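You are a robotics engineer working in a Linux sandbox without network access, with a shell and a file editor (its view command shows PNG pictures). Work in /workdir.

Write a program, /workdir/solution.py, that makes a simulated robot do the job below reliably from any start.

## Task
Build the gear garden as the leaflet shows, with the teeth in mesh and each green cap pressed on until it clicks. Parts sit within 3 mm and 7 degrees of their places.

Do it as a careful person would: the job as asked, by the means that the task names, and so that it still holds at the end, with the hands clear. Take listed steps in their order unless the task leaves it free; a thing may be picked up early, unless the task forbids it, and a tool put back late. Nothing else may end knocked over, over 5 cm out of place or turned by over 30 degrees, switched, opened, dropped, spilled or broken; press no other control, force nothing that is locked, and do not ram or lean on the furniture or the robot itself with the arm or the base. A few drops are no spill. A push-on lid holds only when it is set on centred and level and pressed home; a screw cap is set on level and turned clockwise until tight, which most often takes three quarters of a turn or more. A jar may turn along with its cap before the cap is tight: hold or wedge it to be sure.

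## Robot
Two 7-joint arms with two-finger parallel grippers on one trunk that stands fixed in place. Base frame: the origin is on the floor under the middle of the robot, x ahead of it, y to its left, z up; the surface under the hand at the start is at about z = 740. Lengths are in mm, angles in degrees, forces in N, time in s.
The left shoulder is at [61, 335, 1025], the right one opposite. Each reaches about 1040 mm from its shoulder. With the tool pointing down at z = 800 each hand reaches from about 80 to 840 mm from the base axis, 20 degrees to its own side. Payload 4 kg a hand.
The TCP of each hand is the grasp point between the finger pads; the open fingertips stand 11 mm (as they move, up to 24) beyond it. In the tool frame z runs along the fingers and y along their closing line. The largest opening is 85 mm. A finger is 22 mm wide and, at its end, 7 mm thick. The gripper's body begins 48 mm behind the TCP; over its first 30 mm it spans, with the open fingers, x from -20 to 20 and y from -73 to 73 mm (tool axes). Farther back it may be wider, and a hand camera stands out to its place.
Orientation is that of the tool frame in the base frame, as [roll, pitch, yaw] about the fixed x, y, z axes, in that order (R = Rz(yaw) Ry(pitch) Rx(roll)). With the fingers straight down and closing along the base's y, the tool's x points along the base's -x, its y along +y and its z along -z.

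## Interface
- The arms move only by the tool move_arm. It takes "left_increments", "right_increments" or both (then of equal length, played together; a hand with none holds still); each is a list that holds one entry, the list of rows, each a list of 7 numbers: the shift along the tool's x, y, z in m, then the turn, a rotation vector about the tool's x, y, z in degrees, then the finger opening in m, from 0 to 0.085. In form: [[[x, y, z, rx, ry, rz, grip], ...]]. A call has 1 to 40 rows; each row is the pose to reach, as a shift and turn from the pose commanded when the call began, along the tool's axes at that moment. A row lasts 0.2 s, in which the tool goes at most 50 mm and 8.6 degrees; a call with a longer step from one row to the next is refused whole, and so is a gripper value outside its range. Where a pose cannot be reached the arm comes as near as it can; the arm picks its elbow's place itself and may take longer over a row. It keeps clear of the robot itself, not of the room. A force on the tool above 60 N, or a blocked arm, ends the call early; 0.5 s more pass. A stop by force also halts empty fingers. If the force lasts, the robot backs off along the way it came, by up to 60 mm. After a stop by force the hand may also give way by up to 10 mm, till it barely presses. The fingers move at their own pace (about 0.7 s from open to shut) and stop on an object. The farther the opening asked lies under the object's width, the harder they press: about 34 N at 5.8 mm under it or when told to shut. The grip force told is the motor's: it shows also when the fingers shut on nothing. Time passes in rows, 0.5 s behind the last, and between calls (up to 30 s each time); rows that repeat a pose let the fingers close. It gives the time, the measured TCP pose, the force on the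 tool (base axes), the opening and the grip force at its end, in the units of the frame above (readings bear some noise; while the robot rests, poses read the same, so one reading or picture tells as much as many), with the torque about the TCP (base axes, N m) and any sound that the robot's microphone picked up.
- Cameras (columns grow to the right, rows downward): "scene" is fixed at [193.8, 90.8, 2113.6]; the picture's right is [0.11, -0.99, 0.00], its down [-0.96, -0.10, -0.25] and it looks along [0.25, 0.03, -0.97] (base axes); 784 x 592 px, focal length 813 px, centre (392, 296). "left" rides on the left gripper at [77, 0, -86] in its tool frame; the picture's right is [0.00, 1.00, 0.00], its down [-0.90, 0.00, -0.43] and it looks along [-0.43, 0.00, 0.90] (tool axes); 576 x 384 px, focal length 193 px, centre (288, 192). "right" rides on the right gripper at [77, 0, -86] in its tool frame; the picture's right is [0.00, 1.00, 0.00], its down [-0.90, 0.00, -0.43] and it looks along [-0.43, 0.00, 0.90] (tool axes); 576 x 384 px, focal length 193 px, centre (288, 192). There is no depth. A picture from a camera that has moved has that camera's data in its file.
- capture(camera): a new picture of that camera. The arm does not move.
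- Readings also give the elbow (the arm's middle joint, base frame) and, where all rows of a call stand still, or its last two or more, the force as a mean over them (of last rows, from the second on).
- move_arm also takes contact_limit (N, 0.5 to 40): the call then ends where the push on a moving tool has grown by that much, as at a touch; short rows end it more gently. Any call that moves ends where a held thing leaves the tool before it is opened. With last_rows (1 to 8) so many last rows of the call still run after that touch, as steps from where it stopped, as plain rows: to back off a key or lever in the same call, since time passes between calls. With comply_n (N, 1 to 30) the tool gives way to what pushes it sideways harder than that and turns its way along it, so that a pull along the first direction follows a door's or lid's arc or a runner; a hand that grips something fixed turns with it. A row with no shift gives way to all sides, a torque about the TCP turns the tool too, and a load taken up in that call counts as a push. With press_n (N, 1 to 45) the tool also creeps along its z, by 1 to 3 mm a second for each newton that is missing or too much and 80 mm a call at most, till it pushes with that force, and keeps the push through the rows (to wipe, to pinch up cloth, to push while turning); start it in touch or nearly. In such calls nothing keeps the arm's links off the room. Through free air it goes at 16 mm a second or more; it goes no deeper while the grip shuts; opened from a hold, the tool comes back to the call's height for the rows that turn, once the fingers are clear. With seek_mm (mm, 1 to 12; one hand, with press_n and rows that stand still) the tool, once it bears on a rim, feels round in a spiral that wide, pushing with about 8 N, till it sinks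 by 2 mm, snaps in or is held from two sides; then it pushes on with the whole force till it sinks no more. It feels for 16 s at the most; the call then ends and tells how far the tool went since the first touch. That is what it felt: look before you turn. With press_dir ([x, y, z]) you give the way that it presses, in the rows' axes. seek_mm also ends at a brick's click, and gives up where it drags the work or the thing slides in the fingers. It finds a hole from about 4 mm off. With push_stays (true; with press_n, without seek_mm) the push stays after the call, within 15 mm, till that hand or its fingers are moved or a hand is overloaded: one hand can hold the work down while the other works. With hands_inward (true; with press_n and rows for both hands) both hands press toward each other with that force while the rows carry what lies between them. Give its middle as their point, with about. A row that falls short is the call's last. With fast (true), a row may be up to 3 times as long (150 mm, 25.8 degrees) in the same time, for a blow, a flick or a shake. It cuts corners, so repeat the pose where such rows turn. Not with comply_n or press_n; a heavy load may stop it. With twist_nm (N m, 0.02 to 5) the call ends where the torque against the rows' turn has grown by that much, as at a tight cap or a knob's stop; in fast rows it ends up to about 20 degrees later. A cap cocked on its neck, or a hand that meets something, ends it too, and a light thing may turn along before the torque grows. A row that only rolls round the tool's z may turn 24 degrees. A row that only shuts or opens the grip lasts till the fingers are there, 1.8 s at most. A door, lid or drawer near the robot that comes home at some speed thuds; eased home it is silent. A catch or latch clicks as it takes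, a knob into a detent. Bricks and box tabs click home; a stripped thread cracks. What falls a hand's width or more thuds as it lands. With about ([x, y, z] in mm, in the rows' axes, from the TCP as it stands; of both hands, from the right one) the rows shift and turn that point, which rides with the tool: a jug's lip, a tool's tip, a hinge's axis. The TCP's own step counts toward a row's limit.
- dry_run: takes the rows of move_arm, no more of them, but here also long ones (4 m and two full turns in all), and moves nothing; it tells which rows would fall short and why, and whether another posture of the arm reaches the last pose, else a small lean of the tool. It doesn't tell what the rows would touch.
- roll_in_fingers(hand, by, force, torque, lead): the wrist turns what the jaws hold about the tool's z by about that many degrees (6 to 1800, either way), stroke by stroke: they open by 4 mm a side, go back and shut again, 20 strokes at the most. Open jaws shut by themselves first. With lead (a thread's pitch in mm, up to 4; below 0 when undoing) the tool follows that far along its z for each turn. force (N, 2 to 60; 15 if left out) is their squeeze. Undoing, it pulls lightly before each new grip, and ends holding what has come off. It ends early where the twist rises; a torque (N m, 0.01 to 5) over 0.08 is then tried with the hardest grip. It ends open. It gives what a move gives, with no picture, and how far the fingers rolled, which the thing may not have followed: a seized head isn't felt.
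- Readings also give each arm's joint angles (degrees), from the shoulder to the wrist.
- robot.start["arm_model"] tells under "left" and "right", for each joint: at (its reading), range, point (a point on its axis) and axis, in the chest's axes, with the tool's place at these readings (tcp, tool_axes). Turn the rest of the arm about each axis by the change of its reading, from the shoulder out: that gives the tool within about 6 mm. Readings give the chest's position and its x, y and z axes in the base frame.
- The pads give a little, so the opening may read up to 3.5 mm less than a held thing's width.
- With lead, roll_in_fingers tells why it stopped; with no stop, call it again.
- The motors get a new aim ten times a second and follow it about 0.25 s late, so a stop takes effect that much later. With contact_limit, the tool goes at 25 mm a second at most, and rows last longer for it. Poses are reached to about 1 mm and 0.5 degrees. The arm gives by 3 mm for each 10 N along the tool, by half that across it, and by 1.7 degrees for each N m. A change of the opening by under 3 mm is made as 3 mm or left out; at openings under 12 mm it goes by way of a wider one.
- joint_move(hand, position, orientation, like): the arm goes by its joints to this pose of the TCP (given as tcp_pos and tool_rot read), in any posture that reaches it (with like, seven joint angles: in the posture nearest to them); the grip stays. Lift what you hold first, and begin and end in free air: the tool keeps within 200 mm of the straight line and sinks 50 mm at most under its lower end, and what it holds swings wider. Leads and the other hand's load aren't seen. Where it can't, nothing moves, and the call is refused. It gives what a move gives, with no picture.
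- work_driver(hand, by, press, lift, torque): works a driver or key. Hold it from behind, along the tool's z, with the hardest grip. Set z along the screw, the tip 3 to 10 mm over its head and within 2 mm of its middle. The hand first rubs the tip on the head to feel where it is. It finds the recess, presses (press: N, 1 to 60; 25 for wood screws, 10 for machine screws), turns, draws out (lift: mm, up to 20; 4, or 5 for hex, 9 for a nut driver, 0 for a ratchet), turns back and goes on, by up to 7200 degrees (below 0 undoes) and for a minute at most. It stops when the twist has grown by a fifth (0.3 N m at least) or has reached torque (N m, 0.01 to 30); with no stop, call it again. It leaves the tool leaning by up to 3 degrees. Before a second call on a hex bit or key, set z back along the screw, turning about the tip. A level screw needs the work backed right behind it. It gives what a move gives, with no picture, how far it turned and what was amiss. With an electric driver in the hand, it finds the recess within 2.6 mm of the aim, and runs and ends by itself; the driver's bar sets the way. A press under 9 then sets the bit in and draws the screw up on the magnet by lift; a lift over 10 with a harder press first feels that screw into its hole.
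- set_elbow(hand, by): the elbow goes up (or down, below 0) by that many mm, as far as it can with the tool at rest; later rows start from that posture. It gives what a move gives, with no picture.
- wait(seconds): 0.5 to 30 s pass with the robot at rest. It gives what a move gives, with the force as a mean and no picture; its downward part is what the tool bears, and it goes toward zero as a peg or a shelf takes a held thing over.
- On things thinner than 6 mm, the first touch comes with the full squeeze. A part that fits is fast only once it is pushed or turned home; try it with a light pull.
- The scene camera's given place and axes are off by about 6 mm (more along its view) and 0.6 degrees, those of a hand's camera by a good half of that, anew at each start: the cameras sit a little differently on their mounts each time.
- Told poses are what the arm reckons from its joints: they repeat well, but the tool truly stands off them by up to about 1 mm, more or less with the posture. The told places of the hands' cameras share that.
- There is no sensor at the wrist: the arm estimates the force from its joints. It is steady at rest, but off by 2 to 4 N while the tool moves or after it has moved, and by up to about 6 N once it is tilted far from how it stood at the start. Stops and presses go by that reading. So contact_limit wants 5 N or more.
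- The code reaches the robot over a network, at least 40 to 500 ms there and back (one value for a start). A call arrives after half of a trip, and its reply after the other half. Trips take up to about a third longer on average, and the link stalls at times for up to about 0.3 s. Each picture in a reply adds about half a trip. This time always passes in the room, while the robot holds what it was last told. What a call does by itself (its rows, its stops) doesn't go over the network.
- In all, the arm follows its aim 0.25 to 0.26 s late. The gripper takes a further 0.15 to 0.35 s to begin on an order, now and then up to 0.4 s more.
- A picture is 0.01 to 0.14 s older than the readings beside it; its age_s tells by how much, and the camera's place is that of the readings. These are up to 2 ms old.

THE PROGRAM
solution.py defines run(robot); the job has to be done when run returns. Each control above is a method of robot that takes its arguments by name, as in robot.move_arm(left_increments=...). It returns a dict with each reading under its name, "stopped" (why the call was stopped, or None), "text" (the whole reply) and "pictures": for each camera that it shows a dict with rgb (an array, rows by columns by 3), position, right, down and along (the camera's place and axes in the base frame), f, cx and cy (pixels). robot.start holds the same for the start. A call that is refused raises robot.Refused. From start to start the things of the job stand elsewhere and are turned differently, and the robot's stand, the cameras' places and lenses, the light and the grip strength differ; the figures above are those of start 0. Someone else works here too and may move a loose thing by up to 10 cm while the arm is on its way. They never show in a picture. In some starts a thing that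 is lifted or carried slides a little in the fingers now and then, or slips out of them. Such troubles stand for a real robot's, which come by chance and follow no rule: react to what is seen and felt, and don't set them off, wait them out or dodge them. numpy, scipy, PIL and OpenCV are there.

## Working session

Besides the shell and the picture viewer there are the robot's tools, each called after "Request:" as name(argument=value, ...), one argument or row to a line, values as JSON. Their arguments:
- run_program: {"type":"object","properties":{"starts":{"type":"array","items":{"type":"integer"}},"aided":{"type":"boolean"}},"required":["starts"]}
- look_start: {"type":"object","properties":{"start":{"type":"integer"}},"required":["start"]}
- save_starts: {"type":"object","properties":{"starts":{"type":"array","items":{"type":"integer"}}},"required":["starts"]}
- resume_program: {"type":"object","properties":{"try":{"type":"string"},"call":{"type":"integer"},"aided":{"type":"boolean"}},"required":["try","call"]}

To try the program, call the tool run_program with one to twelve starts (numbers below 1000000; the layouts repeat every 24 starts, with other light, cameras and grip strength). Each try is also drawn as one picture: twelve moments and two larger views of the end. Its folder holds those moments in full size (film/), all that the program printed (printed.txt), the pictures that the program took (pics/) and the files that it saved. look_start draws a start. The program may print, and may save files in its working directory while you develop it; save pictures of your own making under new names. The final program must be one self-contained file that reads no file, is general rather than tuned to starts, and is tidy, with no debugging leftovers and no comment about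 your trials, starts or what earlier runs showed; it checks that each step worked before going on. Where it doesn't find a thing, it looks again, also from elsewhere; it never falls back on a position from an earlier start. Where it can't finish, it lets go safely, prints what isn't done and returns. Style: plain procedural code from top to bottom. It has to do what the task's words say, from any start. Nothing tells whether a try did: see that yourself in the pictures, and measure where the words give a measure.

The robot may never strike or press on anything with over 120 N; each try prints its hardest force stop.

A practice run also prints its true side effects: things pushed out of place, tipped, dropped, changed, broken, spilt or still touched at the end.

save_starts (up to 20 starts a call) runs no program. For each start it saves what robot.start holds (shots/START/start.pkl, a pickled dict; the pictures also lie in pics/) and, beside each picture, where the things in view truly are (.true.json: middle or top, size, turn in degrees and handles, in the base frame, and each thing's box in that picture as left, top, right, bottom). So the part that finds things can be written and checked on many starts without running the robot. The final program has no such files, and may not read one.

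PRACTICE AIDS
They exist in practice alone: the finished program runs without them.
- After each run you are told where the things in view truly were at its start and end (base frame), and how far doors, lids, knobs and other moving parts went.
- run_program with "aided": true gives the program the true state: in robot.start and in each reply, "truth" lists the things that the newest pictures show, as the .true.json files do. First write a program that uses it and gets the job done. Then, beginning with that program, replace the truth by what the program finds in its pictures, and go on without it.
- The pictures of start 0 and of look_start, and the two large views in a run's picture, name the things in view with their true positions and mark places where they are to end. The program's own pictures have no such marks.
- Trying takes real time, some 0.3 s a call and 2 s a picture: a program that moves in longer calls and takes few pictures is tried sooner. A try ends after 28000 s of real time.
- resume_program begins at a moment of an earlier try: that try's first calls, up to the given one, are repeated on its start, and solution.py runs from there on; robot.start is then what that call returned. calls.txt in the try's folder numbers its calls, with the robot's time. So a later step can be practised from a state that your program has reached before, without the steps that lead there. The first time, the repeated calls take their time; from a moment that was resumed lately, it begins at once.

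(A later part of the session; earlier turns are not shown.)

```bash
cd /workdir && cat src/i_look.py
```

```text
# ---------------------------------------------------------------- getting about

def load_points(hand, pose):
    """Points on the hand's load if the hand were in that pose."""
    load = state[hand]["load"]
    position, axes = compose(pose, invert(load["grasp"]))
    return position + surface(load["part"]["kind"])[::11] @ axes.T


def aloft(hand, pose):
    """The pose, lifted if need be so that the hand and its load pass over all the parts."""
    lowest = pose[0][2] + min(np.min(points @ pose[1][2]) for points in hand_points(0.0, 85.0))
    if state[hand]["load"]:
        lowest = min(lowest, load_points(hand, pose)[:, 2].min())
    return raised(pose, max(0.0, state["table"] + TRAVEL_HEIGHT - lowest))


def eased(hand, pose, most_twist):
    """An upright pose near the given one that is easy for the arm."""
    shoulder = state[hand]["shoulder"]
    outward = heading(pose[0] - shoulder)
    position = shoulder + level(outward) * np.clip(np.linalg.norm((pose[0] - shoulder)[:2]), 430, 560)
    side = outward - np.clip(posture(hand, pose)[2], -most_twist, most_twist)
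    return aloft(hand, (position + UP * (pose[0][2] - shoulder[2]), tool_axes(side)))


def ways_between(hand, start, goal):
    """Ways from one pose to another over the parts and clear of the leaflet, the most direct first."""
    start, goal = aloft(hand, start), aloft(hand, goal)
    most = max(1.0, strain(hand, start) + 0.1, strain(hand, goal) + 0.1)
    for stops in ([], [eased(hand, goal, 120)], [eased(hand, start, 120), eased(hand, goal, 120)],
                  [eased(hand, start, 0), eased(hand, goal, 0)]):
        way = [start]
        for stop in stops + [goal]:
            leg = path_between(hand, way[-1], posture(hand, way[-1])[2], stop, 40.0, 7.5)[0]
            way += [aloft(hand, pose) for pose in leg]
        if all(strain(hand, pose) < most and is_clear(pose) for pose in way[1:]):
            yield way


def rise(hand):
    pose = aloft(hand, state[hand]["aim"])
    if pose[0][2] > state[hand]["aim"][0][2] + 1:
        move(hand, raised(state[hand]["aim"], min(15.0, pose[0][2] - state[hand]["aim"][0][2])), pose, step=20.0)


def travel(hand, goal, grip=None):
    """Takes the hand to the pose or, if that is low, to travelling height above it."""
    if state["busy"] != hand:
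        park(state["busy"])
        state["busy"] = hand
    rise(hand)
    for way in ways_between(hand, state[hand]["aim"], goal):
        if len(way) < 6 or can_follow(hand, way):
            return move(hand, *way[1:], grip=grip)
    raise Trouble("the %s hand has no way to its goal" % hand)


def park(hand):
    """Takes an empty hand out of the way and straightens out its arm."""
    rise(hand)
    for way in ways_between(hand, state[hand]["aim"], rest_pose(hand)):
        if can_follow(hand, way):
            move(hand, *way[1:], grip=85.0)
            break
    else:
        move(hand, raised(eased(hand, state[hand]["aim"], 175), 120))
    reset_posture(hand)


# ---------------------------------------------------------------- looking

def view_from(hand, pose):
    travel(hand, pose, grip=None if state[hand]["load"] else 85.0)
    state[hand]["last_view"] = take_view(hand)
    return state[hand]["last_view"]


def survey_pose(hand, place, height=215.0):
    """A pose that has the camera over a place, leaning outwards as far as the reach calls for; or None."""
    outward = heading(place - state[hand]["shoulder"])
    far = place[0] > state["board"][0][0] + 100
    for back in range(0, 160, 20):
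        for lean in range(25 if far else 10, 45, 5):
            pose = aloft(hand, camera_pose([*(place - back * level(outward))[:2], state["table"]], outward, lean, height))
            if strain(hand, pose) < 0.8 and is_clear(pose):
                return pose
    return None


def survey(places):
    """Pictures from over these places, each by the hand on that side."""
    views = []
    for hand in sorted(HANDS, key=lambda hand: hand != state["busy"]):
        for place in places:
            pose = hand_near(place) == hand and survey_pose(hand, place)
            if pose:
                views.append(view_from(hand, pose))
    return views


def table_places(shift=0.0):
    """Places all over the work area, in an order that makes a short tour."""
    rows = (410, 290, 170, 50, -70, -190, -300, -410)
    return [state["board"][0] + [x - shift, y + shift * np.sign(y), 0]
            for i, y in enumerate(rows) for x in (-145, -5, 135)[::1 if i % 2 else -1]]


def viewpoints(hand, target, axes):
    """Poses with these tool axes from which the camera sees a place, each with the way from the place to the camera."""
    ahead, load = level(camera_side(axes)), state[hand]["load"]
    ring, options = target + circle(12 if load else 30, 0, 12), []
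    for x, y in grid_points((-100, -60), (61, 61), 0, 20.0).reshape(-1, 3)[:, :2]:
        pose = aloft(hand, (target + x * ahead + y * np.cross(UP, ahead), axes))
        view = place_camera(dict(state[hand]["last_view"], tool=pose, gap=gap_of(hand) if load else 85.0), state[hand]["mount"])
        if in_sight(view, ring).all() and strain(hand, pose) < 0.97 and is_clear(pose):
            if not load or np.linalg.norm(project(view, load_points(hand, pose))[:, None] - project(view, ring), axis=-1).min() > 6:
                options.append((pose, view["at"] - target))
    return options


def look_poses(hand, target, axes):
    """Two poses with these tool axes that show a place well and from different sides; or None."""
    options = viewpoints(hand, target, axes)
    pairs = [(min(angle_between(a[1], b[1]), 36) - (np.linalg.norm(a[1]) + np.linalg.norm(b[1])) / 5, a[0], b[0])
             for i, a in enumerate(options) for b in options[:i] if angle_between(a[1], b[1]) > 17]
    if not pairs:
        return None
    return sorted(max(pairs, key=lambda pair: pair[0])[1:], key=lambda pose: np.linalg.norm(pose[0] - state[hand]["aim"][0]))


def look(hand, target, axes):
    """Two close pictures of a place, if possible with the tool turned as it will be for the work there."""
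    outward = heading(target - state[hand]["shoulder"])
    for turned in (axes, *(tool_axes(outward, lean) for lean in (0, 15, 30, 45))):
        poses = look_poses(hand, target, turned)
        if poses:
            return [view_from(hand, pose) for pose in poses]
    raise Trouble("the %s hand cannot get a look" % hand)


# ---------------------------------------------------------------- keeping track of the parts

def is_known(part):
    return any(part is other for other in state["parts"])


def forget(part):
    state["lost_at"].append(middle_of(part))
    state["parts"] = [other for other in state["parts"] if other is not part]


def missing(kind):
    return BUILDING_ORDER.count(kind) - sum(part["kind"] == kind for part in state["parts"])


def find_parts(views):
    """Adds the missing parts that these pictures show to the known ones."""
    eyes = np.array([view["at"] for view in views])
    ground = height_map(with_parts=False)
    for kind in filter(missing, (*GEAR_ON_HOLE, "daisy", "cap", "axle")):
        big = [part for part in state["parts"] if part["kind"] in TEETH and part["hole"] is None]
        places = [place for place in seeds(views, kind, eyes.min(0) - 140, eyes.max(0) + 140)
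                  if ground[map_cells(place)] < state["table"] + 50
                  and all(np.linalg.norm((place - middle_of(part))[:2]) > MODULE * TEETH[part["kind"]] / 2 for part in big)]
        places = places[:6 + 5 * missing(kind)]
        while places and missing(kind):
            heights = height_map()
            taken = [middle_of(part) for part in state["parts"] if part["kind"] == kind]
            fits = [(*part_near(kind, place, views, ground, heights, taken), place) for place in places]
            places = []
            for support, pose, place in sorted(fits, key=lambda fit: -fit[0]):
                if support > ENOUGH[kind] and missing(kind):
                    places.append(place)
                    if all(np.linalg.norm(centre_of(kind, pose) - other) > 12 for other in taken):
                        state["parts"].append(dict(kind=kind, pose=pose, hole=None, support=support, clicked=False))
                        taken.append(centre_of(kind, pose))


def refit(part, views):
    """Brings a part's pose up to date; tells whether the pictures bear it out."""
    kind = part["kind"]
    heights = height_map(without=[part] + seated("axle") * (kind != "axle"))
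    pose, support = refine(kind, part["pose"], views, heights)
    support *= min(1.0, 0.4 + paint_share(kind, pose, views, heights))
    if support > ENOUGH[kind]:
        part.update(pose=pose, support=support)
    return support > ENOUGH[kind]


def is_on_seat(part, hole):
    off = middle_of(part) - centre_of(part["kind"], compose(state["board"], seat_pose(part["kind"], hole)))
    return np.linalg.norm(off[:2]) < 3.0 and abs(off[2]) < 2.8 and tilt_of(part["pose"]) < 7


def note_seated():
    """Counts the loose parts that are seen on an open seat as seated."""
    for part in [part for part in state["parts"] if part["hole"] is None]:
        part["hole"] = next((hole for hole in seat_goal(part["kind"])["holes"] if is_on_seat(part, hole)), None)
        if part["hole"] is not None and part["kind"] in PROFILE:
            part["pose"] = compose(state["board"], seat_pose(part["kind"], part["hole"]))


def review(part, views):
    """Checks a part and the loose ones round it against new pictures, and finds those that have moved a little."""
    for other in [part] + loose_neighbours(part, 100):
        ring = middle_of(other) + circle(15, 0, 16)
        if (other is part or all(in_sight(view, ring).all() for view in views)) and not refit(other, views):
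            forget(other)
    if state["lost_at"]:
        find_parts(views)
    note_seated()


def hand_near(place):
    return "left" if place[1] > state["board"][0][1] - 130 else "right"


def look_again(part):
    if is_known(part):
        review(part, look(hand_near(middle_of(part)), middle_of(part), tool_axes(0)))


def still_seated(part, views):
    pose = part["pose"]
    if refit(part, views) and is_on_seat(part, part["hole"]):
        return True
    part["pose"] = pose
    return False


def inspect_board():
    """Looks at all that has been built; what is no longer on its seat counts as lost."""
    for hole, place in enumerate(hole_places(state["board"])):
        doubtful = [part for part in state["parts"] if part["hole"] == hole]
        doubtful = [part for part in doubtful if part["kind"] != "axle"] or doubtful
        for side in (0, 70, -70):
            if doubtful:
                views = look("left", place + 25 * UP, tool_axes(side))
                doubtful = [part for part in doubtful if not still_seated(part, views)]
        for part in doubtful:
            forget(part)


def take_stock():
    """Looks for whatever is missing: round the places where it was lost, then all over the table."""
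    near = [[place + [x, y, 0] for x, y in ((0, 0), (70, -70), (-70, -70), (-70, 70), (70, 70))] for place in state["lost_at"][-3:]]
    for places in near + [table_places(shift) for shift in (0, 50)]:
        views = survey(places) if any(map(missing, BUILDING_ORDER)) else []
        if views:
            find_parts(views)
    state["lost_at"] = []
    note_seated()


def locate_board():
    for y in (120, 330, -60, 480):
        board = find_board(view_from("left", camera_pose([620, y, state["table"]], 0, 15, 400)), state["board"][0][2])
        if board:
            return board
    raise Trouble("the board was not found")


def calibration_views(hand, board):
    """Pictures of the board's holes from many sides."""
    target = hole_places(board)[slice(1, 5) if hand == "left" else slice(4, 6)].mean(0)
    outward, views = heading(target - state[hand]["shoulder"]), []
    for side, lean, height in CALIBRATION_POSES:
        poses = [camera_pose(target - back * level(outward), outward + side, lean, height, height * np.tan(np.radians(18 - lean)))
                 for back in range(0, 200, 10)]
        poses = [pose for pose in poses if posture(hand, aloft(hand, pose))[0] < 700]
        views += [view_from(hand, pose) for pose in poses[:1]]
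    return views


def get_bearings():
    """Finds the board, sets both hand cameras right by its holes, and finds everything else."""
    state.update(table=TABLE_HEIGHT, board=(np.array([0, 0, TABLE_HEIGHT + MAT_HEIGHT + BOARD_HEIGHT]), np.eye(3)))
    for hand in HANDS:
        reset_posture(hand)
    board, views = locate_board(), []
    views.append(state["left"]["last_view"])
    for hand in HANDS:
        for _ in range(2):
            if calibrate(hand, calibration_views(hand, board), board):
                break
        else:
            raise Trouble("the %s camera could not be set right by the board" % hand)
        board = state["left"]["board"]
        state.update(board=board, table=board[0][2] - MAT_HEIGHT - BOARD_HEIGHT)
        views += survey([place for place in table_places() if hand_near(place) == hand])
    place_camera(views[0], state["left"]["mount"])
    find_blocks(views)
    ground = height_map(with_parts=False)
    state["tall"] = widened(ground * (ground > state["table"] + TRAVEL_HEIGHT), 20)
    find_parts(views[1:])
    for part in [part for part in state["parts"] if part["support"] < ENOUGH[part["kind"]] + 0.1]:
        look_again(part)
    take_stock()
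```

```bash
cd /workdir && cat src/j_work.py; cat dev/trace.py; cat dev/common.py
```

```text
# ---------------------------------------------------------------- handling the parts

def shun(hand, pose):
    state[hand]["shunned"].append(pose)


def loose(kind):
    return [part for part in state["parts"] if part["kind"] == kind and part["hole"] is None]


def next_plan(kind):
    """A plan for one of the loose parts of this kind, or for one in their way; toppled ones go first, while there is room."""
    parts = sorted(loose(kind), key=lambda part: (tilt_of(part["pose"]) < 30, middle_of(part)[1]))
    options = [(part, manner) for manner in ("plain", "nudging") for part in parts]
    options += [(other, "clearing") for part in parts for other in loose_neighbours(part, 80)]
    return next(filter(None, (plan_for(part, manner) for part, manner in options)), None)


def can_carry_out(plan):
    """Tries the whole plan in thought, and shuns the pose that the arm could not reach."""
    hand, poses, start = plan["hand"], [], state[plan["hand"]]["aim"]
    for stage in (plan["pick"], plan["place"]):
        above = raised(aloft(hand, stage["pose"]), 15)
        ways = (poses + way + [stage["pose"]] * 2 for way in ways_between(hand, start, above))
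        poses, start = next((way for way in ways if can_follow(hand, way)), None), above
        if poses is None:
            shun(hand, stage["pose"])
            return False
    return True


def checked_plan(kind):
    """Plans, looks at the part closely with the hand that is to take it, and plans again till both agree.

    Gives None if the look shows that a part of this kind is on its seat already."""
    count, plan = len(seated(kind)), next_plan(kind)
    for looks in range(6):
        if not plan:
            break
        part, hand, axes = plan["part"], plan["hand"], plan["pick"]["pose"][1]
        review(part, look(hand, middle_of(part), axes))
        searched = any(map(missing, BUILDING_ORDER)) and bool(state["lost_at"])
        if searched:
            take_stock()
        if len(seated(kind)) > count:
            return None
        for _ in range(4):
            plan = is_known(part) and plan_for(part, plan["manner"]) or next_plan(kind)
            if searched or not plan or plan["part"] is not part or plan["hand"] != hand:
                break
            if not looks and np.linalg.norm(turn_vector(plan["pick"]["pose"][1] @ axes.T)) > 50:
                break
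            if can_carry_out(plan):
                return plan
    for part in loose(kind):
        look_again(part)
    take_stock()
    for hand in HANDS:
        state[hand]["shunned"] = []
    raise Trouble("no way was found to fetch the %s" % NAMES[kind])


def is_holding(hand):
    load = state[hand]["load"]
    asked = HOLD[load["part"]["kind"]][1]
    squeezing = state["reply"][hand + "_gripper_force"] > 0.7
    return squeezing and max(load["width"] - 3.5, asked + 0.05) < gap_of(hand) < load["width"] + 3.5


def pick_up(plan):
    part, hand, pose = plan["part"], plan["hand"], plan["pick"]["pose"]
    kind = part["kind"]
    travel(hand, pose, grip=plan["pick"]["opening"])
    if lower(hand, raised(pose, 22), 5.0) < 3:
        heights = height_map(without=[part])
        seen, support = fit_pose(kind, part["pose"], [take_view(hand)], heights, (2.5, 1.5), (3, 3, 0.2, 1, 1, 3))
        if support < 0.6 * ENOUGH[kind] or np.linalg.norm(seen[0] - part["pose"][0]) > 2.5:
            raise Trouble("the %s is not where it was" % NAMES[kind])
    if lower(hand, pose) > 1.8:
        shun(hand, pose)
        raise Trouble("the %s hand touched something on its way to the %s" % (hand, NAMES[kind]))
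    set_grip(hand, HOLD[kind][1])
    grasp = compose(invert(squared_up(kind, part["pose"])), measured(hand))
    off_middle = (middle_of(part) - measured(hand)[0]) @ pose[1][:, 1]
    state[hand]["load"] = dict(part=part, grasp=(grasp[0] + off_middle * grasp[1][:, 1], grasp[1]), width=plan["width"],
                               taken=dict(plan["pick"], pose=measured(hand)))
    if not is_holding(hand):
        state[hand]["load"] = None
        set_grip(hand, plan["pick"]["opening"])
        shun(hand, pose)
        raise Trouble("the %s hand did not get hold of the %s" % (hand, NAMES[kind]))
    if kind == "daisy":
        square = np.array([[1, 1], [1, -1], [-1, -1], [-1, 1]])
        state["blocks"] += [(middle_of(part)[:2] + half * square, part["pose"][0][2] + top) for half, top in ((12, -1), (4, 15))]
    rise(hand)


def check_load(hand, view, least=0.0):
    """Sees how the part lies in the fingers; tells whether its foot has shifted by more than the least that counts."""
    load, axes = state[hand]["load"], view["tool"][1]
    kind = load["part"]["kind"]
    if not is_holding(hand):
        raise Trouble("the %s hand has lost its load" % hand)
    expected = compose(view["tool"], invert(load["grasp"]))
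    middle = centre_of(kind, expected)
    along = unit(middle - view["at"])
    fits = []
    for across, depth, pivot in product(range(-10, 11, 2), (0, -5, 5) if kind in TEETH else (0,), (0, -14, 14)):
        slid = pose_about(kind, middle + across * np.cross(axes[:, 1], along) + depth * along, turn(pivot * axes[:, 1]) @ expected[1])
        pose, support = fit_pose(kind, slid, [view], None, (2.0, 1.5, 1.25), (1.5, 0.3, 1.5, 0.5, 3, 4), axes)
        fits.append((pose, support - 0.03 * bool(across) - 0.03 * bool(depth) - bool(pivot) * (0.25 if kind == "cap" else 0.15)))
    pose, support = max(fits, key=lambda fit: fit[1])
    shifted = support > 0.8 * ENOUGH[kind] and np.linalg.norm(pose[0] - expected[0]) > least
    if shifted:
        load["grasp"] = compose(invert(pose), view["tool"])
    return shifted


def seat_offset(hand, kind, hole, view):
    """How far the seat lies off its reckoned place, as the arm sees it in its present posture."""
    board = state[hand]["board"]
    if kind == "axle":
        place = hole_places(board)[hole]
        pixel = find_hole(view, place, -board[1][:, 0], 4)
        return None if pixel is None else on_plane(view, pixel, place[2]) - place
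    below = "axle" if kind in GEAR_ON_HOLE else GEAR_ON_HOLE[hole]
    part = next(part for part in seated(below) if part["hole"] == hole)
    pose = compose(board, seat_pose(below, hole))[0], turn(UP * heading(part["pose"][1][:, 0]))
    heights = height_map(without=[part, state[hand]["load"]["part"]])
    seen, support = fit_pose(below, pose, [view], heights, leeway=(2, 2, 0.01, 0.01, 0.01, 4))
    return seen[0] - pose[0] if support > ENOUGH[below] else None


def let_go(hand, opening):
    load = state[hand]["load"]
    load["part"]["pose"] = compose(measured(hand), invert(load["grasp"]))
    state[hand]["load"] = None
    set_grip(hand, opening)
    rise(hand)


def place_for_load(hand, goal, room):
    load = state[hand]["load"]
    place = best_place(hand, load["part"]["kind"], goal, load["grasp"], load["width"], room)
    if not place:
        raise Trouble("there is no way to set the %s down" % NAMES[load["part"]["kind"]])
    return place


def line_up(hand, goal, room):
    """Looks at the load and at its seat, takes it over the seat and gives the place to which the hand has to come down."""
    kind, place = state[hand]["load"]["part"]["kind"], place_for_load(hand, goal, room)
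    hole = goal["holes"] and goal["holes"][place["target"]]
    goal = dict(goal, poses=[goal["poses"][place["target"]]])
    target = compose(state[hand]["board"], goal["poses"][0])[0]
    options = viewpoints(hand, target + UP * LEAST_MISS[kind], place["pose"][1]) if goal["holes"] else []
    view = view_from(hand, min(options, default=[place["pose"]],
                               key=lambda option: angle_between(option[1], UP) + np.linalg.norm(option[0][0] - target) / 8)[0])
    check_load(hand, view)
    offset = seat_offset(hand, kind, hole, view) if options else None
    for _ in range(4):
        place = place_for_load(hand, goal, room)
        pose = place["pose"] if offset is None else (place["pose"][0] + offset, place["pose"][1])
        if not check_load(hand, view_from(hand, pose), 1.0):
            break
    return dict(place, hole=hole, pose=pose)


def work_in(hand, pose):
    """Lowers the load onto its seat, with light touches here and there if it misses; tells whether it went on."""
    load = state[hand]["load"]
    kind, foot = load["part"]["kind"], compose(pose, invert(load["grasp"]))[0]
    side, shifts, turns = camera_side(pose[1]), list(SHIFTS), list(TOOTH_TURNS)
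    short, shift, spin = lower(hand, pose), np.zeros(3), np.eye(3)
    while short > max(3.3, LEAST_MISS[kind] - 5) and is_holding(hand):
        on_teeth = kind in GEAR_ON_HOLE and short < 17
        if not (turns if on_teeth else shifts):
            return False
        if on_teeth:
            spin = turn(UP * turns.pop(0) * 360 / TEETH[kind])
        else:
            shift = turn(UP * side) @ [*shifts.pop(0), 0]
        goal, clear = (foot + shift + spin @ (pose[0] - foot), spin @ pose[1]), max(short, LEAST_MISS[kind]) + 3
        short = lower(hand, goal, 2.0, [raised(state[hand]["aim"], clear - short), raised(goal, clear)])
    return is_holding(hand)


def put_down(hand, goal):
    """Sets the load at the goal and lets go; gives the hole that it went to, if any."""
    kind = state[hand]["load"]["part"]["kind"]
    room = room_without([state[hand]["load"]["part"]])
    for _ in range(2):
        place = line_up(hand, goal, room)
        if work_in(hand, raised(place["pose"], 0.3)) if goal["holes"] else lower(hand, raised(place["pose"], -0.7)) < 8:
            if state["reply"]["stopped"]:
                send(hand, [raised(state[hand]["aim"], 1.0)] * 2, False)
            let_go(hand, place["opening"])
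            return place["hole"]
    raise Trouble("the %s would not go on its place" % NAMES[kind])


def bring(kind):
    """Moves one part of this kind to its seat, or a stage nearer to it, and looks at the outcome."""
    plan = checked_plan(kind)
    if not plan:
        return
    part, hand, count = plan["part"], plan["hand"], len(seated(kind))
    pick_up(plan)
    state["heard"] = ""
    if put_down(hand, plan["goal"]) is None:
        if tilt_of(part["pose"]) < 30:
            part["pose"] = part["pose"][0], turn(swing(part["pose"][1][:, 2], UP)) @ part["pose"][1]
        return
    part["clicked"] = state["heard"].rfind("snap") > state["heard"].rfind("pop")
    views = look(hand, middle_of(part), state[hand]["aim"][1])
    review(part, views)
    if len(seated(kind)) == count:
        raise Trouble("the %s is not on its seat" % NAMES[kind])
    for gear in (gear for name in GEAR_ON_HOLE for gear in seated(name) if kind in GEAR_ON_HOLE and name != kind):
        still_seated(gear, views)


def recover():
    """Frees the busy hand: a load goes back to where it was taken from, a lost one is looked for."""
    hand = state["busy"]
    load = state[hand]["load"]
    if load and is_holding(hand):
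        travel(hand, load["taken"]["pose"])
        lower(hand, load["taken"]["pose"])
        shun(hand, load["taken"]["pose"])
        let_go(hand, load["taken"]["opening"])
    elif load:
        load["part"]["pose"] = compose(measured(hand), invert(load["grasp"]))
        forget(load["part"])
        state[hand]["load"] = None
    park(hand)
    if state["lost_at"]:
        take_stock()
    if load:
        inspect_board()


def press_cap(cap):
    """Presses a cap down with the shut fingertips, harder and harder till it clicks."""
    top, room = UP * (HEIGHT["cap"] + tip_depth(0)), room_without([cap] + seated("axle"))
    goal = dict(poses=[seat_pose("cap", cap["hole"])], turns=spins(np.arange(0, 360, 10)))
    options = [(hand, best_place(hand, "cap", goal, (top, TOOL_DOWN), 0.0, room)) for hand in HANDS]
    hand, place = next((option for option in options if option[1]), (None, None))
    if not place:
        raise Trouble("a cap cannot be reached from above")
    travel(hand, place["pose"], grip=0.0)
    lower(hand, raised(place["pose"], -2), 1.5)
    state["heard"] = ""
    for force in PRESSING_FORCES:
        send(hand, [state[hand]["aim"]] * 5, False, press_n=force)
        if "snap" in state["heard"]:
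            cap["clicked"] = True
            break
    rise(hand)
    if not cap["clicked"]:
        raise Trouble("a cap has not clicked")


# ---------------------------------------------------------------- the job

def attempt(work, *arguments):
    """Does a step; if it goes wrong, gets the hands free and the scene known again."""
    try:
        return work(*arguments)
    except (Trouble, state["robot"].Refused) as trouble:
        print("Setback:", trouble)
    for _ in range(3):
        try:
            return recover()
        except (Trouble, state["robot"].Refused) as trouble:
            print("Setback:", trouble)
    raise Trouble("the hands could not be freed")


def next_kind():
    """The first kind of part, in the leaflet's order, that is not all in place."""
    return next((kind for kind in BUILDING_ORDER if len(seated(kind)) < BUILDING_ORDER.count(kind)), None)


def build():
    """Places the parts and presses the caps home, then looks it all over and makes good what is amiss."""
    tries = Counter()
    for _ in range(3):
        while kind := next_kind():
            tries[kind, len(seated(kind))] += 1
            if tries[kind, len(seated(kind))] > MOST_TRIES:
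                break
            attempt(bring, kind)
        for cap in 2 * sorted(seated("cap"), key=lambda cap: -cap["hole"]):
            if not cap["clicked"]:
                attempt(press_cap, cap)
        if next_kind():
            return
        attempt(inspect_board)
        attempt(take_stock)
        if not next_kind() and all(cap["clicked"] for cap in seated("cap")):
            return


def report():
    undone = ["%s (%d not in place)" % (NAMES[kind], BUILDING_ORDER.count(kind) - len(seated(kind)))
              for kind in dict.fromkeys(BUILDING_ORDER) if len(seated(kind)) < BUILDING_ORDER.count(kind)]
    undone += ["cap on hole %d (no click heard)" % (cap["hole"] + 1) for cap in seated("cap") if not cap["clicked"]]
    print("Not done: " + ", ".join(undone) if undone else "The gear garden is built.")


def clear_hands():
    """Sets down whatever is still held, right where the hand is, and takes the hand away."""
    hand = state["busy"]
    if state[hand]["load"] and is_holding(hand):
        lower(hand, raised(state[hand]["aim"], state["table"] - load_points(hand, state[hand]["aim"])[:, 2].min()))
        let_go(hand, state[hand]["load"]["width"] + 10)
    state[hand]["load"] = None
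    park(hand)


def run(robot):
    begin(robot)
    for stage in (get_bearings, build):
        try:
            stage()
        except (Trouble, robot.Refused) as trouble:
            print("Giving up:", trouble)
            break
    try:
        clear_hands()
    except (Trouble, robot.Refused) as trouble:
        print("The hand could not be parked:", trouble)
    report()


# ======== development trace
import pickle, time, traceback, os
np.set_printoptions(precision=1, suppress=True, linewidth=250)
_L = []; _T = {}; _views = []; _t0 = [0]
def log(*a):
    if not _L: _L.append(open('log.txt', 'w'))
    print('%5.0f %4.0f' % (state['reply'].get('time', 0), time.time() - _t0[0]), *a, file=_L[0], flush=True)
def _kind(t): return {'wooden axle': 'axle', 'axle cap': 'cap', 'daisy disc': 'daisy'}.get(t['name'], t['name'].split()[0])
def _err(kind, pose):
    c = centre_of(kind, pose); T = [t for t in _T.get('t', []) if _kind(t) == kind]
    txt = '%s %s t%.0f h%.0f' % (kind, c, tilt_of(pose), heading(pose[1][:, 0 if kind in TEETH else 2]))
    if T:
        t = min(T, key=lambda t: np.linalg.norm(np.array(t['centre']) - c)); e = c - t['centre'] + [0, 0, 9 * (kind == 'red')]
        _T['e'] = e * (np.linalg.norm(e) < 15)
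        if np.linalg.norm(e) < 15:
            txt += ' err %s t%d' % (e, t['tilt']) + (' yaw %.1f' % wrap(heading(pose[1][:, 0]) - t['yaw'], 360 / TEETH[kind]) if kind in TEETH else '')
    return txt
def _tool(p): return '%s lean %.0f%s side %.0f' % (p[0], angle_between(p[1][:, 2], -UP), '^' if p[1][2, 0] > 0 else 'v', camera_side(p[1]))
def _wrap(name, after):
    f = globals()[name]
    def g(*a, **k):
        try: r = f(*a, **k)
        except Trouble as e:
            if not hasattr(e, 'seen'): e.seen = 1; log('TROUBLE in', name, e)
            raise
        after(r, *a, **k); return r
    globals()[name] = g
def take_view(hand):
    c = state['robot'].capture(camera=hand); _T['t'] = c.get('truth') or []
    v = make_view(hand, c['pictures'][hand], measured(hand), gap_of(hand)); l = state[hand]['load']
    import sys
    _views.append(dict(hand=hand, pic=dict(rgb=cv2.imencode('.png', v['rgb'])[1], f=v['f'], cx=288., cy=192.), tool=v['tool'], gap=v['gap'], time=state['reply']['time'],
                       by=sys._getframe(1).f_code.co_name, truth=_T['t'], load=l and dict(kind=l['part']['kind'], grasp=l['grasp'], width=l['width']),
                       parts=[dict(p) for p in state['parts']]))
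    return v
def _sent(r, hand, poses, free, **o):
    h = [l for l in r['text'].split('\n') if 'heard' in l or 'since' in l]
    if (r['stopped'] and 'as much as was asked' not in r['stopped']) or h:
        log('   send', hand, {k: v for k, v in o.items() if k != 'press_dir'}, measured(hand)[0], 'F', force_on(hand), 'gap', gap_of(hand), (r['stopped'] or '')[:110], h)
_wrap('send', _sent)
_wrap('lower', lambda r, hand, pose, *a: (abs(r) > 1 or np.abs(measured(hand)[0] - pose[0]).max() > 1 or state[hand]['load']) and log('   lower short %.1f' % r, 'xy', (measured(hand)[0] - pose[0])[:2], 'F', force_on(hand)))
_wrap('set_grip', lambda r, hand, gap: r[hand + '_gripper_force'] > .4 and log('   grip', round(gap, 1), '->', gap_of(hand), r[hand + '_gripper_force']))
_wrap('can_follow', lambda r, hand, poses: r or log('   cannot follow', hand, _tool(poses[-1])))
_wrap('calibrate', lambda r, hand, *a: log('calibrate', hand, r and (r[0], heading(r[1][:, 0])), state[hand]['mount']))
_wrap('find_blocks', lambda r, *a: log('blocks', [(b[0].min(0).round().tolist(), b[0].max(0).round().tolist(), round(b[1])) for b in state['blocks'][:-2]]))
_seen = set()
def _found(r, views):
    for p in state['parts']:
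        if id(p) not in _seen: _seen.add(id(p)); _T.setdefault('keep', []).append(p); log('  found %.2f' % p['support'], _err(p['kind'], p['pose']))
    log('find_parts', len(views), 'views, to #%d' % len(_views), 'missing', {k: missing(k) for k in BUILDING_ORDER if missing(k)})
_wrap('find_parts', _found)
_wrap('refit', lambda r, part, views: (not r or part is _T.get('main') or part['hole'] is not None and part['support'] < .5) and log('   refit #%d' % len(_views), r, '%.2f' % part['support'], _err(part['kind'], part['pose'])))
_review = review
def review(part, views): _T['main'] = part; _review(part, views)
_wrap('checked_plan', lambda p, kind: p and log('PLAN', kind, p['hand'], 'cost %.1f' % p['cost'], 'pick', _tool(p['pick']['pose']), 'open', round(p['pick']['opening'], 1), '| place', _tool(p['place']['pose']), p['goal']['holes'] and p['goal']['holes'][p['place']['target']], p['manner'].replace('plain', '')))
_check = check_load
def check_load(hand, view, least=0.0):
    _views[-1]['by'] = 'check_load'
    l = state[hand]['load']; k = l['part']['kind']; a = compose(view['tool'], invert(l['grasp'])); r = _check(hand, view, least); b = compose(view['tool'], invert(l['grasp'])); R = view['tool'][1]
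    if r or not least or _err(k, a) and np.abs(_T.get('e', 0)).max() > 2.2: log('   in hand #%d' % len(_views), gap_of(hand), _err(k, b), '| moved', (centre_of(k, b) - centre_of(k, a)) @ R, turn_vector(b[1] @ a[1].T) @ R, 'AGAIN' * (least > 0))
    return r
_wrap('seat_offset', lambda r, hand, kind, hole, view: log('   seat', hole, 'offset', r))
_wrap('forget', lambda r, part: log('   forget', _err(part['kind'], part['pose']), part['hole']))
_wrap('inspect_board', lambda r: log('inspected'))
for _n in ('pick_up', 'put_down', 'bring', 'travel', 'recover', 'press_cap', 'move'): _wrap(_n, lambda *a, **k: None)
_run = run
def run(robot):
    _t0[0] = time.time()
    try: _run(robot)
    except Exception: print(traceback.format_exc()[-1500:]); log(traceback.format_exc())
    log('end')
    pickle.dump(dict(views=_views, start={k: v for k, v in robot.start.items() if k != 'pictures'}, blocks=state['blocks'],
                     arms={h: dict(mount=state[h]['mount'], board=state[h].get('board')) for h in HANDS}), open('trace.pkl', 'wb'))
import sys,pickle,types,glob,json,time,os
_src=''.join(open(f).read() for f in sorted(glob.glob('/workdir/src/*.py')))
open('/workdir/dev/full.py','w').write(_src)
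from full import *
np.set_printoptions(precision=2,suppress=True,linewidth=220)
def datasets():
    out={}
    for f in sorted(glob.glob('/workdir/runs/*/data.pkl')): out[int(f.split('start')[1].split('/')[0])]=f
    return out
def open_data(f):
    d=pickle.load(open(f,'rb')); begin(types.SimpleNamespace(start=d['start']))
    for k in ('over','cal','survey'): d[k]=[make_view(v['hand'],v['pic'],v['tool'],v['gap']) for v in d[k]]
    return d
def truth_of(s):
    T={}
    for c in ('scene','left','right'):
        for t in json.load(open(f'/workdir/shots/{s%24}/pics/000_{c}.true.json'))['things']: T[(t['name'],tuple(t['centre']))]=t
    return list(T.values())
def save(ims,cols,f='/workdir/dev/m.png'):
    ims=[np.clip(i,0,255).astype(np.uint8) for i in ims]
    H=max(i.shape[0] for i in ims);W=max(i.shape[1] for i in ims)
    ims=[cv2.copyMakeBorder(i if i.ndim==3 else np.dstack([i]*3),0,H-i.shape[0],0,W-i.shape[1],0) for i in ims]
    while len(ims)%cols: ims.append(ims[0]*0)
    cv2.imwrite(f,np.vstack([np.hstack(ims[i:i+cols]) for i in range(0,len(ims),cols)])[...,::-1])

def prepared(s):
    f=datasets()[s]; d=open_data(f); c=f.replace('data.pkl','cal.pkl')
    if os.path.exists(c):
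        for h,(m,b) in pickle.load(open(c,'rb')).items(): state[h].update(mount=m,board=b)
    else:
        b=find_board(d['over'][0],771.)
        for h in HANDS: calibrate(h,[v for v in d['cal']+d['survey'] if v['hand']==h],b)
        pickle.dump({h:(state[h]['mount'],state[h]['board']) for h in HANDS},open(c,'wb'))
    for k in ('over','cal','survey'):
        for v in d[k]: place_camera(v,state[v['hand']]['mount'])
    state['board']=state['left']['board']; state['table']=state['board'][0][2]-31
    return d


def kind_of(t): return {'wooden axle':'axle','axle cap':'cap','daisy disc':'daisy'}.get(t['name'],t['name'].split()[0])
def truth_pose(t):
    k=kind_of(t); R=turn(UP*t['yaw'])
    c=np.array(t['centre'],float)
    if k=='red': c[2]-=9
    return pose_about(k,c,R)
def crop(v,p,half=22,k=6,pose=None,kind=None,heights=None):
    d=unit(p-v['at']); u=unit(np.cross(d,UP+[.01,0,0])); w=np.cross(d,u); a=(np.arange(int(2*half*k))+.5)/k-half
    px=project(v,p+a[None,:,None]*u+a[:,None,None]*w).astype(np.float32)
    im=cv2.remap(v['rgb'],px[...,0],px[...,1],cv2.INTER_CUBIC)
    if pose is not None:
        e=edge_offsets(v,kind,pose,1.25,heights)
        if e is not None:
            for q,c in zip(e[0],e[3]):
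                r=q-v['at']; q=v['at']+r*np.dot(p-v['at'],d)/np.dot(r,d)-p
                cv2.circle(im,(int((q@u+half)*k),int((q@w+half)*k)),1,(0,255,255) if c>.4 else (255,0,255),-1)
    return im

def open_trace(run):
    f=glob.glob('/workdir/runs/%s*/trace.pkl'%run)[0]; d=pickle.load(open(f,'rb')); begin(types.SimpleNamespace(start=d['start']))
    for h in HANDS: state[h].update(d['arms'][h])
    state['board']=state['left']['board']; state['table']=state['board'][0][2]-31; state['blocks']=d['blocks']
    V=[None]
    for r in d['views']:
        v=make_view(r['hand'],dict(r['pic'],rgb=cv2.imdecode(r['pic']['rgb'],1)),r['tool'],r['gap']); v.update({k:r[k] for k in ('by','truth','load','parts','time')}); V.append(v)
    return V
```

```bash
cd /workdir && cat dev/t21.py; cat dev/t19.py; nproc; ls runs/ | tail -30; tail -50 runs/020_start9/log.txt
```

```text
from t19 import *
V=open_trace('016_start0'); state['parts']=V[-1]['parts']
for p in state['parts']:
    if p['hole'] is None: print(p['kind'],middle_of(p),'t%.0f h%.0f'%(tilt_of(p['pose']),heading(p['pose'][1][:,2])))
print(play(1))
from common import *
import sys
def world(s,d=[]):
    if not d: d.append(pickle.load(open(datasets()[10],'rb'))['start'])
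    begin(types.SimpleNamespace(start=d[0])); T=truth_of(s)
    dy=[t for t in T if kind_of(t)=='daisy'][0]['centre'][1]+95
    B=(np.array([595,165+dy,771.]),np.eye(3)); state.update(board=B,table=740.)
    for h in HANDS: state[h]['board']=B
    def r(x0,x1,y0,y1,z): return (np.array([[x0,y0+dy],[x1,y0+dy],[x1,y1+dy],[x0,y1+dy]],float),z)
    state['blocks']=[r(515,675,25,305,771),r(469,891,-195,525,749),r(505,589,-163,-33,770),r(831,1099,-49,377,1000),r(100,1099,-650,-315,800),r(100,1099,645,800,800)]
    for t in T:
        k=kind_of(t); c=np.array(t['centre'],float); R=turn(UP*t['yaw'])
        if k=='red': c[2]-=9
        if t['tilt']>5:
            if k in PROFILE: R=turn(UP*(t['yaw']+HEAD))@turn([0,t['tilt'],0])
            else: R=turn([0,-t['tilt'],0] if c[0]<500 else [-t['tilt'],0,0])@R
        state['parts'].append(dict(kind=k,pose=pose_about(k,c,R),hole=None))
HEAD=float(sys.argv[1]) if len(sys.argv)>1 else 0
def show(p):
    R=p['pick']['pose'][1]; Q=p['place']['pose'][1]
    f=lambda R:'%d%s'%(angle_between(R[:,2],-UP),'^' if R[2,0]>.05 else 'v' if R[2,0]<-.05 else '')
    return '%s%.1f:%s>%s%s%s'%(p['hand'][0],p['cost'],f(R),f(Q),'' if p['goal']['holes'] else '(spot)','N'*(p['manner']=='nudging'))
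def play(verbose):
    out=[]
    for kind in BUILDING_ORDER:
        loose=sorted([p for p in state['parts'] if p['kind']==kind and p['hole'] is None],key=lambda p:-tilt_of(p['pose']))
        if not loose: continue
        part=loose[0]; txt=kind[:3]+('[t%d]'%tilt_of(part['pose']) if tilt_of(part['pose'])>5 else '')
        for stage in range(4):
            p=plan_for(part,'plain') or plan_for(part,'nudging')
            if not p: txt+=' NONE'; state['parts']=[q for q in state['parts'] if q is not part]; break
            txt+=' '+show(p); state['busy']=p['hand']
            part['pose']=compose(p['place']['pose'],invert(p['grasp']))
            if tilt_of(part['pose'])<30 and kind=='cap': part['pose']=(part['pose'][0]-[0,0,2.7*(not p['goal']['holes'])],np.eye(3))
            if p['goal']['holes']:
                part['hole']=p['goal']['holes'][p['place']['target']]; txt+='@%d'%part['hole']; break
        if 't' in txt[3:5] or 'spot' in txt or 'NONE' in txt or p['cost']>7 or verbose: out.append(txt)
    return ' | '.join(out)
if __name__=='__main__':
  for s in (map(int,sys.argv[2:]) if len(sys.argv)>2 else range(24)):
    world(s); t0=time.time(); r=play(0)
    print(s,'%.0fs'%(time.time()-t0),r,flush=True)
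2
007_start9
008_start14
008_start19
008_start2
008_start23
008_start4
008_start9
009_start6
010_start6
011_start11
011_start6
012_start11
012_start6
013_start6
014_start6
015_start6
016_start0
016_start6
017_start6
018_start0
018_start6
019_start0
020_start0
020_start10
020_start19
020_start3
020_start4
020_start9
021_start4
022_start4
  828  811    grip 0.0 -> 19.6 39.7
  833  816    in hand #158 19.6 cap [558.1 272.4 836. ] t1 h-10 err [-0.9  0.4 -1. ] t0 | moved [-0.6  0.   0.3] [-0.  -0.8 -0. ] 
  833  816    seat 3 offset [ 0.4 -0.2 -0. ]
  838  822    lower short -0.5 xy [-0.1 -0.2] F [ 0.3 -1.7  0. ]
  844  828    refit #161 True 0.82 cap [638.6 256.5 810.2] t0 h-173 err [ 0.6 -0.5  0.2] t0
  852  836    refit #163 True 0.80 cap [727.2 166.7 757.9] t0 h55
  852  837 PLAN cap left cost 1.8 pick [727.2 166.7 777.2] lean 0v side -55 open 30.0 | place [608.2 292.1 829.5] lean 0v side -50 2 
  862  843    grip 0.0 -> 20.0 39.7
  867  848    in hand #165 20.0 cap [556.1 353.9 836.1] t1 h-50 | moved [-0.2  0.   0.8] [-0.  -0.8 -0. ] 
  867  848    seat 2 offset [ 0.3  0.4 -0. ]
  872  854    lower short 0.0 xy [-0.2 -0.3] F [ 1.6 -0.2  1.6]
  878  860    refit #168 True 0.77 cap [609.  291.8 810.1] t0 h166
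  885  868    refit #170 True 0.78 cap [725.3 214.6 757.6] t0 h90 err [ 0.3 -0.4  0.6] t0
  885  868 PLAN cap left cost 1.6 pick [725.3 214.6 776.9] lean 0v side -50 open 30.0 | place [623.9 335.3 829.5] lean 0v side -30 1 
  895  874    grip 0.0 -> 20.0 39.3
  900  879    in hand #172 20.0 cap [572.  396.6 836.2] t1 h-59 err [ 0.  -0.4 -0.8] t0 | moved [-0.3  0.   0.5] [-0.  -0.7 -0. ] 
  900  879    seat 1 offset [-0.4  0.3 -0. ]
  905  885    lower short 0.2 xy [ 0.3 -0.4] F [-0.2 -2.8 -0.2]
  911  890    refit #175 True 0.80 cap [624.2 335.3 809.7] t0 h-147 err [ 0.2  0.3 -0.3] t0
  927  906    refit #177 True 0.63 cap [432.7 -58.8 746.8] t180 h-15
  927  906 TROUBLE in checked_plan no way was found to fetch the cap
  943  921    refit #179 True 0.60 cap [432.7 -58.6 747.8] t180 h-1
  943  921 TROUBLE in checked_plan no way was found to fetch the cap
  958  935    refit #181 True 0.64 cap [432.7 -58.6 746.3] t180 h1
  958  935 TROUBLE in checked_plan no way was found to fetch the cap
  970  946    refit #183 True 0.65 cap [432.6 -58.7 746.9] t180 h2
  970  946 TROUBLE in checked_plan no way was found to fetch the cap
  986  961    refit #185 True 0.61 cap [432.9 -58.5 747.4] t180 h28
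  986  961 TROUBLE in checked_plan no way was found to fetch the cap
 1002  976    refit #187 True 0.63 cap [432.7 -58.6 746.7] t180 h-4
 1002  976 TROUBLE in checked_plan no way was found to fetch the cap
 1016  989    refit #189 True 0.60 cap [432.8 -58.6 747.6] t180 h10
 1016  989 TROUBLE in checked_plan no way was found to fetch the cap
 1031 1004    refit #191 True 0.66 cap [432.7 -58.7 746.5] t180 h-20
 1031 1004 TROUBLE in checked_plan no way was found to fetch the cap
 1044 1015    refit #193 True 0.65 cap [432.8 -58.7 747. ] t180 h-1
 1044 1015 TROUBLE in checked_plan no way was found to fetch the cap
 1060 1030    refit #195 True 0.64 cap [432.7 -58.5 747.2] t180 h13
 1060 1030 TROUBLE in checked_plan no way was found to fetch the cap
 1071 1037    lower short 1.2 xy [-0.1  0.1] F [ 0.8 -1.8  2. ]
 1075 1046    send left {'press_n': 16.0} [592.4 160.8 840.7] F [-1.5 -1.  15.6] gap 0.0  ['heard: snap']
 1081 1053    lower short 1.3 xy [0.1 0.1] F [1.4 0.4 0.7]
 1084 1062    send left {'press_n': 16.0} [618.5 210.  840.9] F [-1.5 -0.3 15.4] gap 0.0  ['heard: snap']
 1090 1071    lower short 1.5 xy [ 0.8 -0.1] F [ 1.9 -0.3  3.6]
 1095 1086    send left {'press_n': 22.0} [641.2 256.4 840.6] F [-1.  -0.9 21.9] gap 0.0  ['heard: snap']
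 1102 1096    lower short 1.2 xy [ 0.  -0.2] F [-0.9 -1.2  3. ]
 1105 1106    send left {'press_n': 16.0} [609.6 291.6 840.6] F [-2.8 -1.6 14.4] gap 0.0  ['heard: snap']
 1112 1113    lower short 1.2 xy [ 0.5 -0.2] F [ 0.1 -1.2  3.7]
 1116 1127    send left {'press_n': 22.0} [626.5 334.4 840.5] F [-1.6 -1.2 22.7] gap 0.0  ['heard: snap']
 1123 1135 end
```

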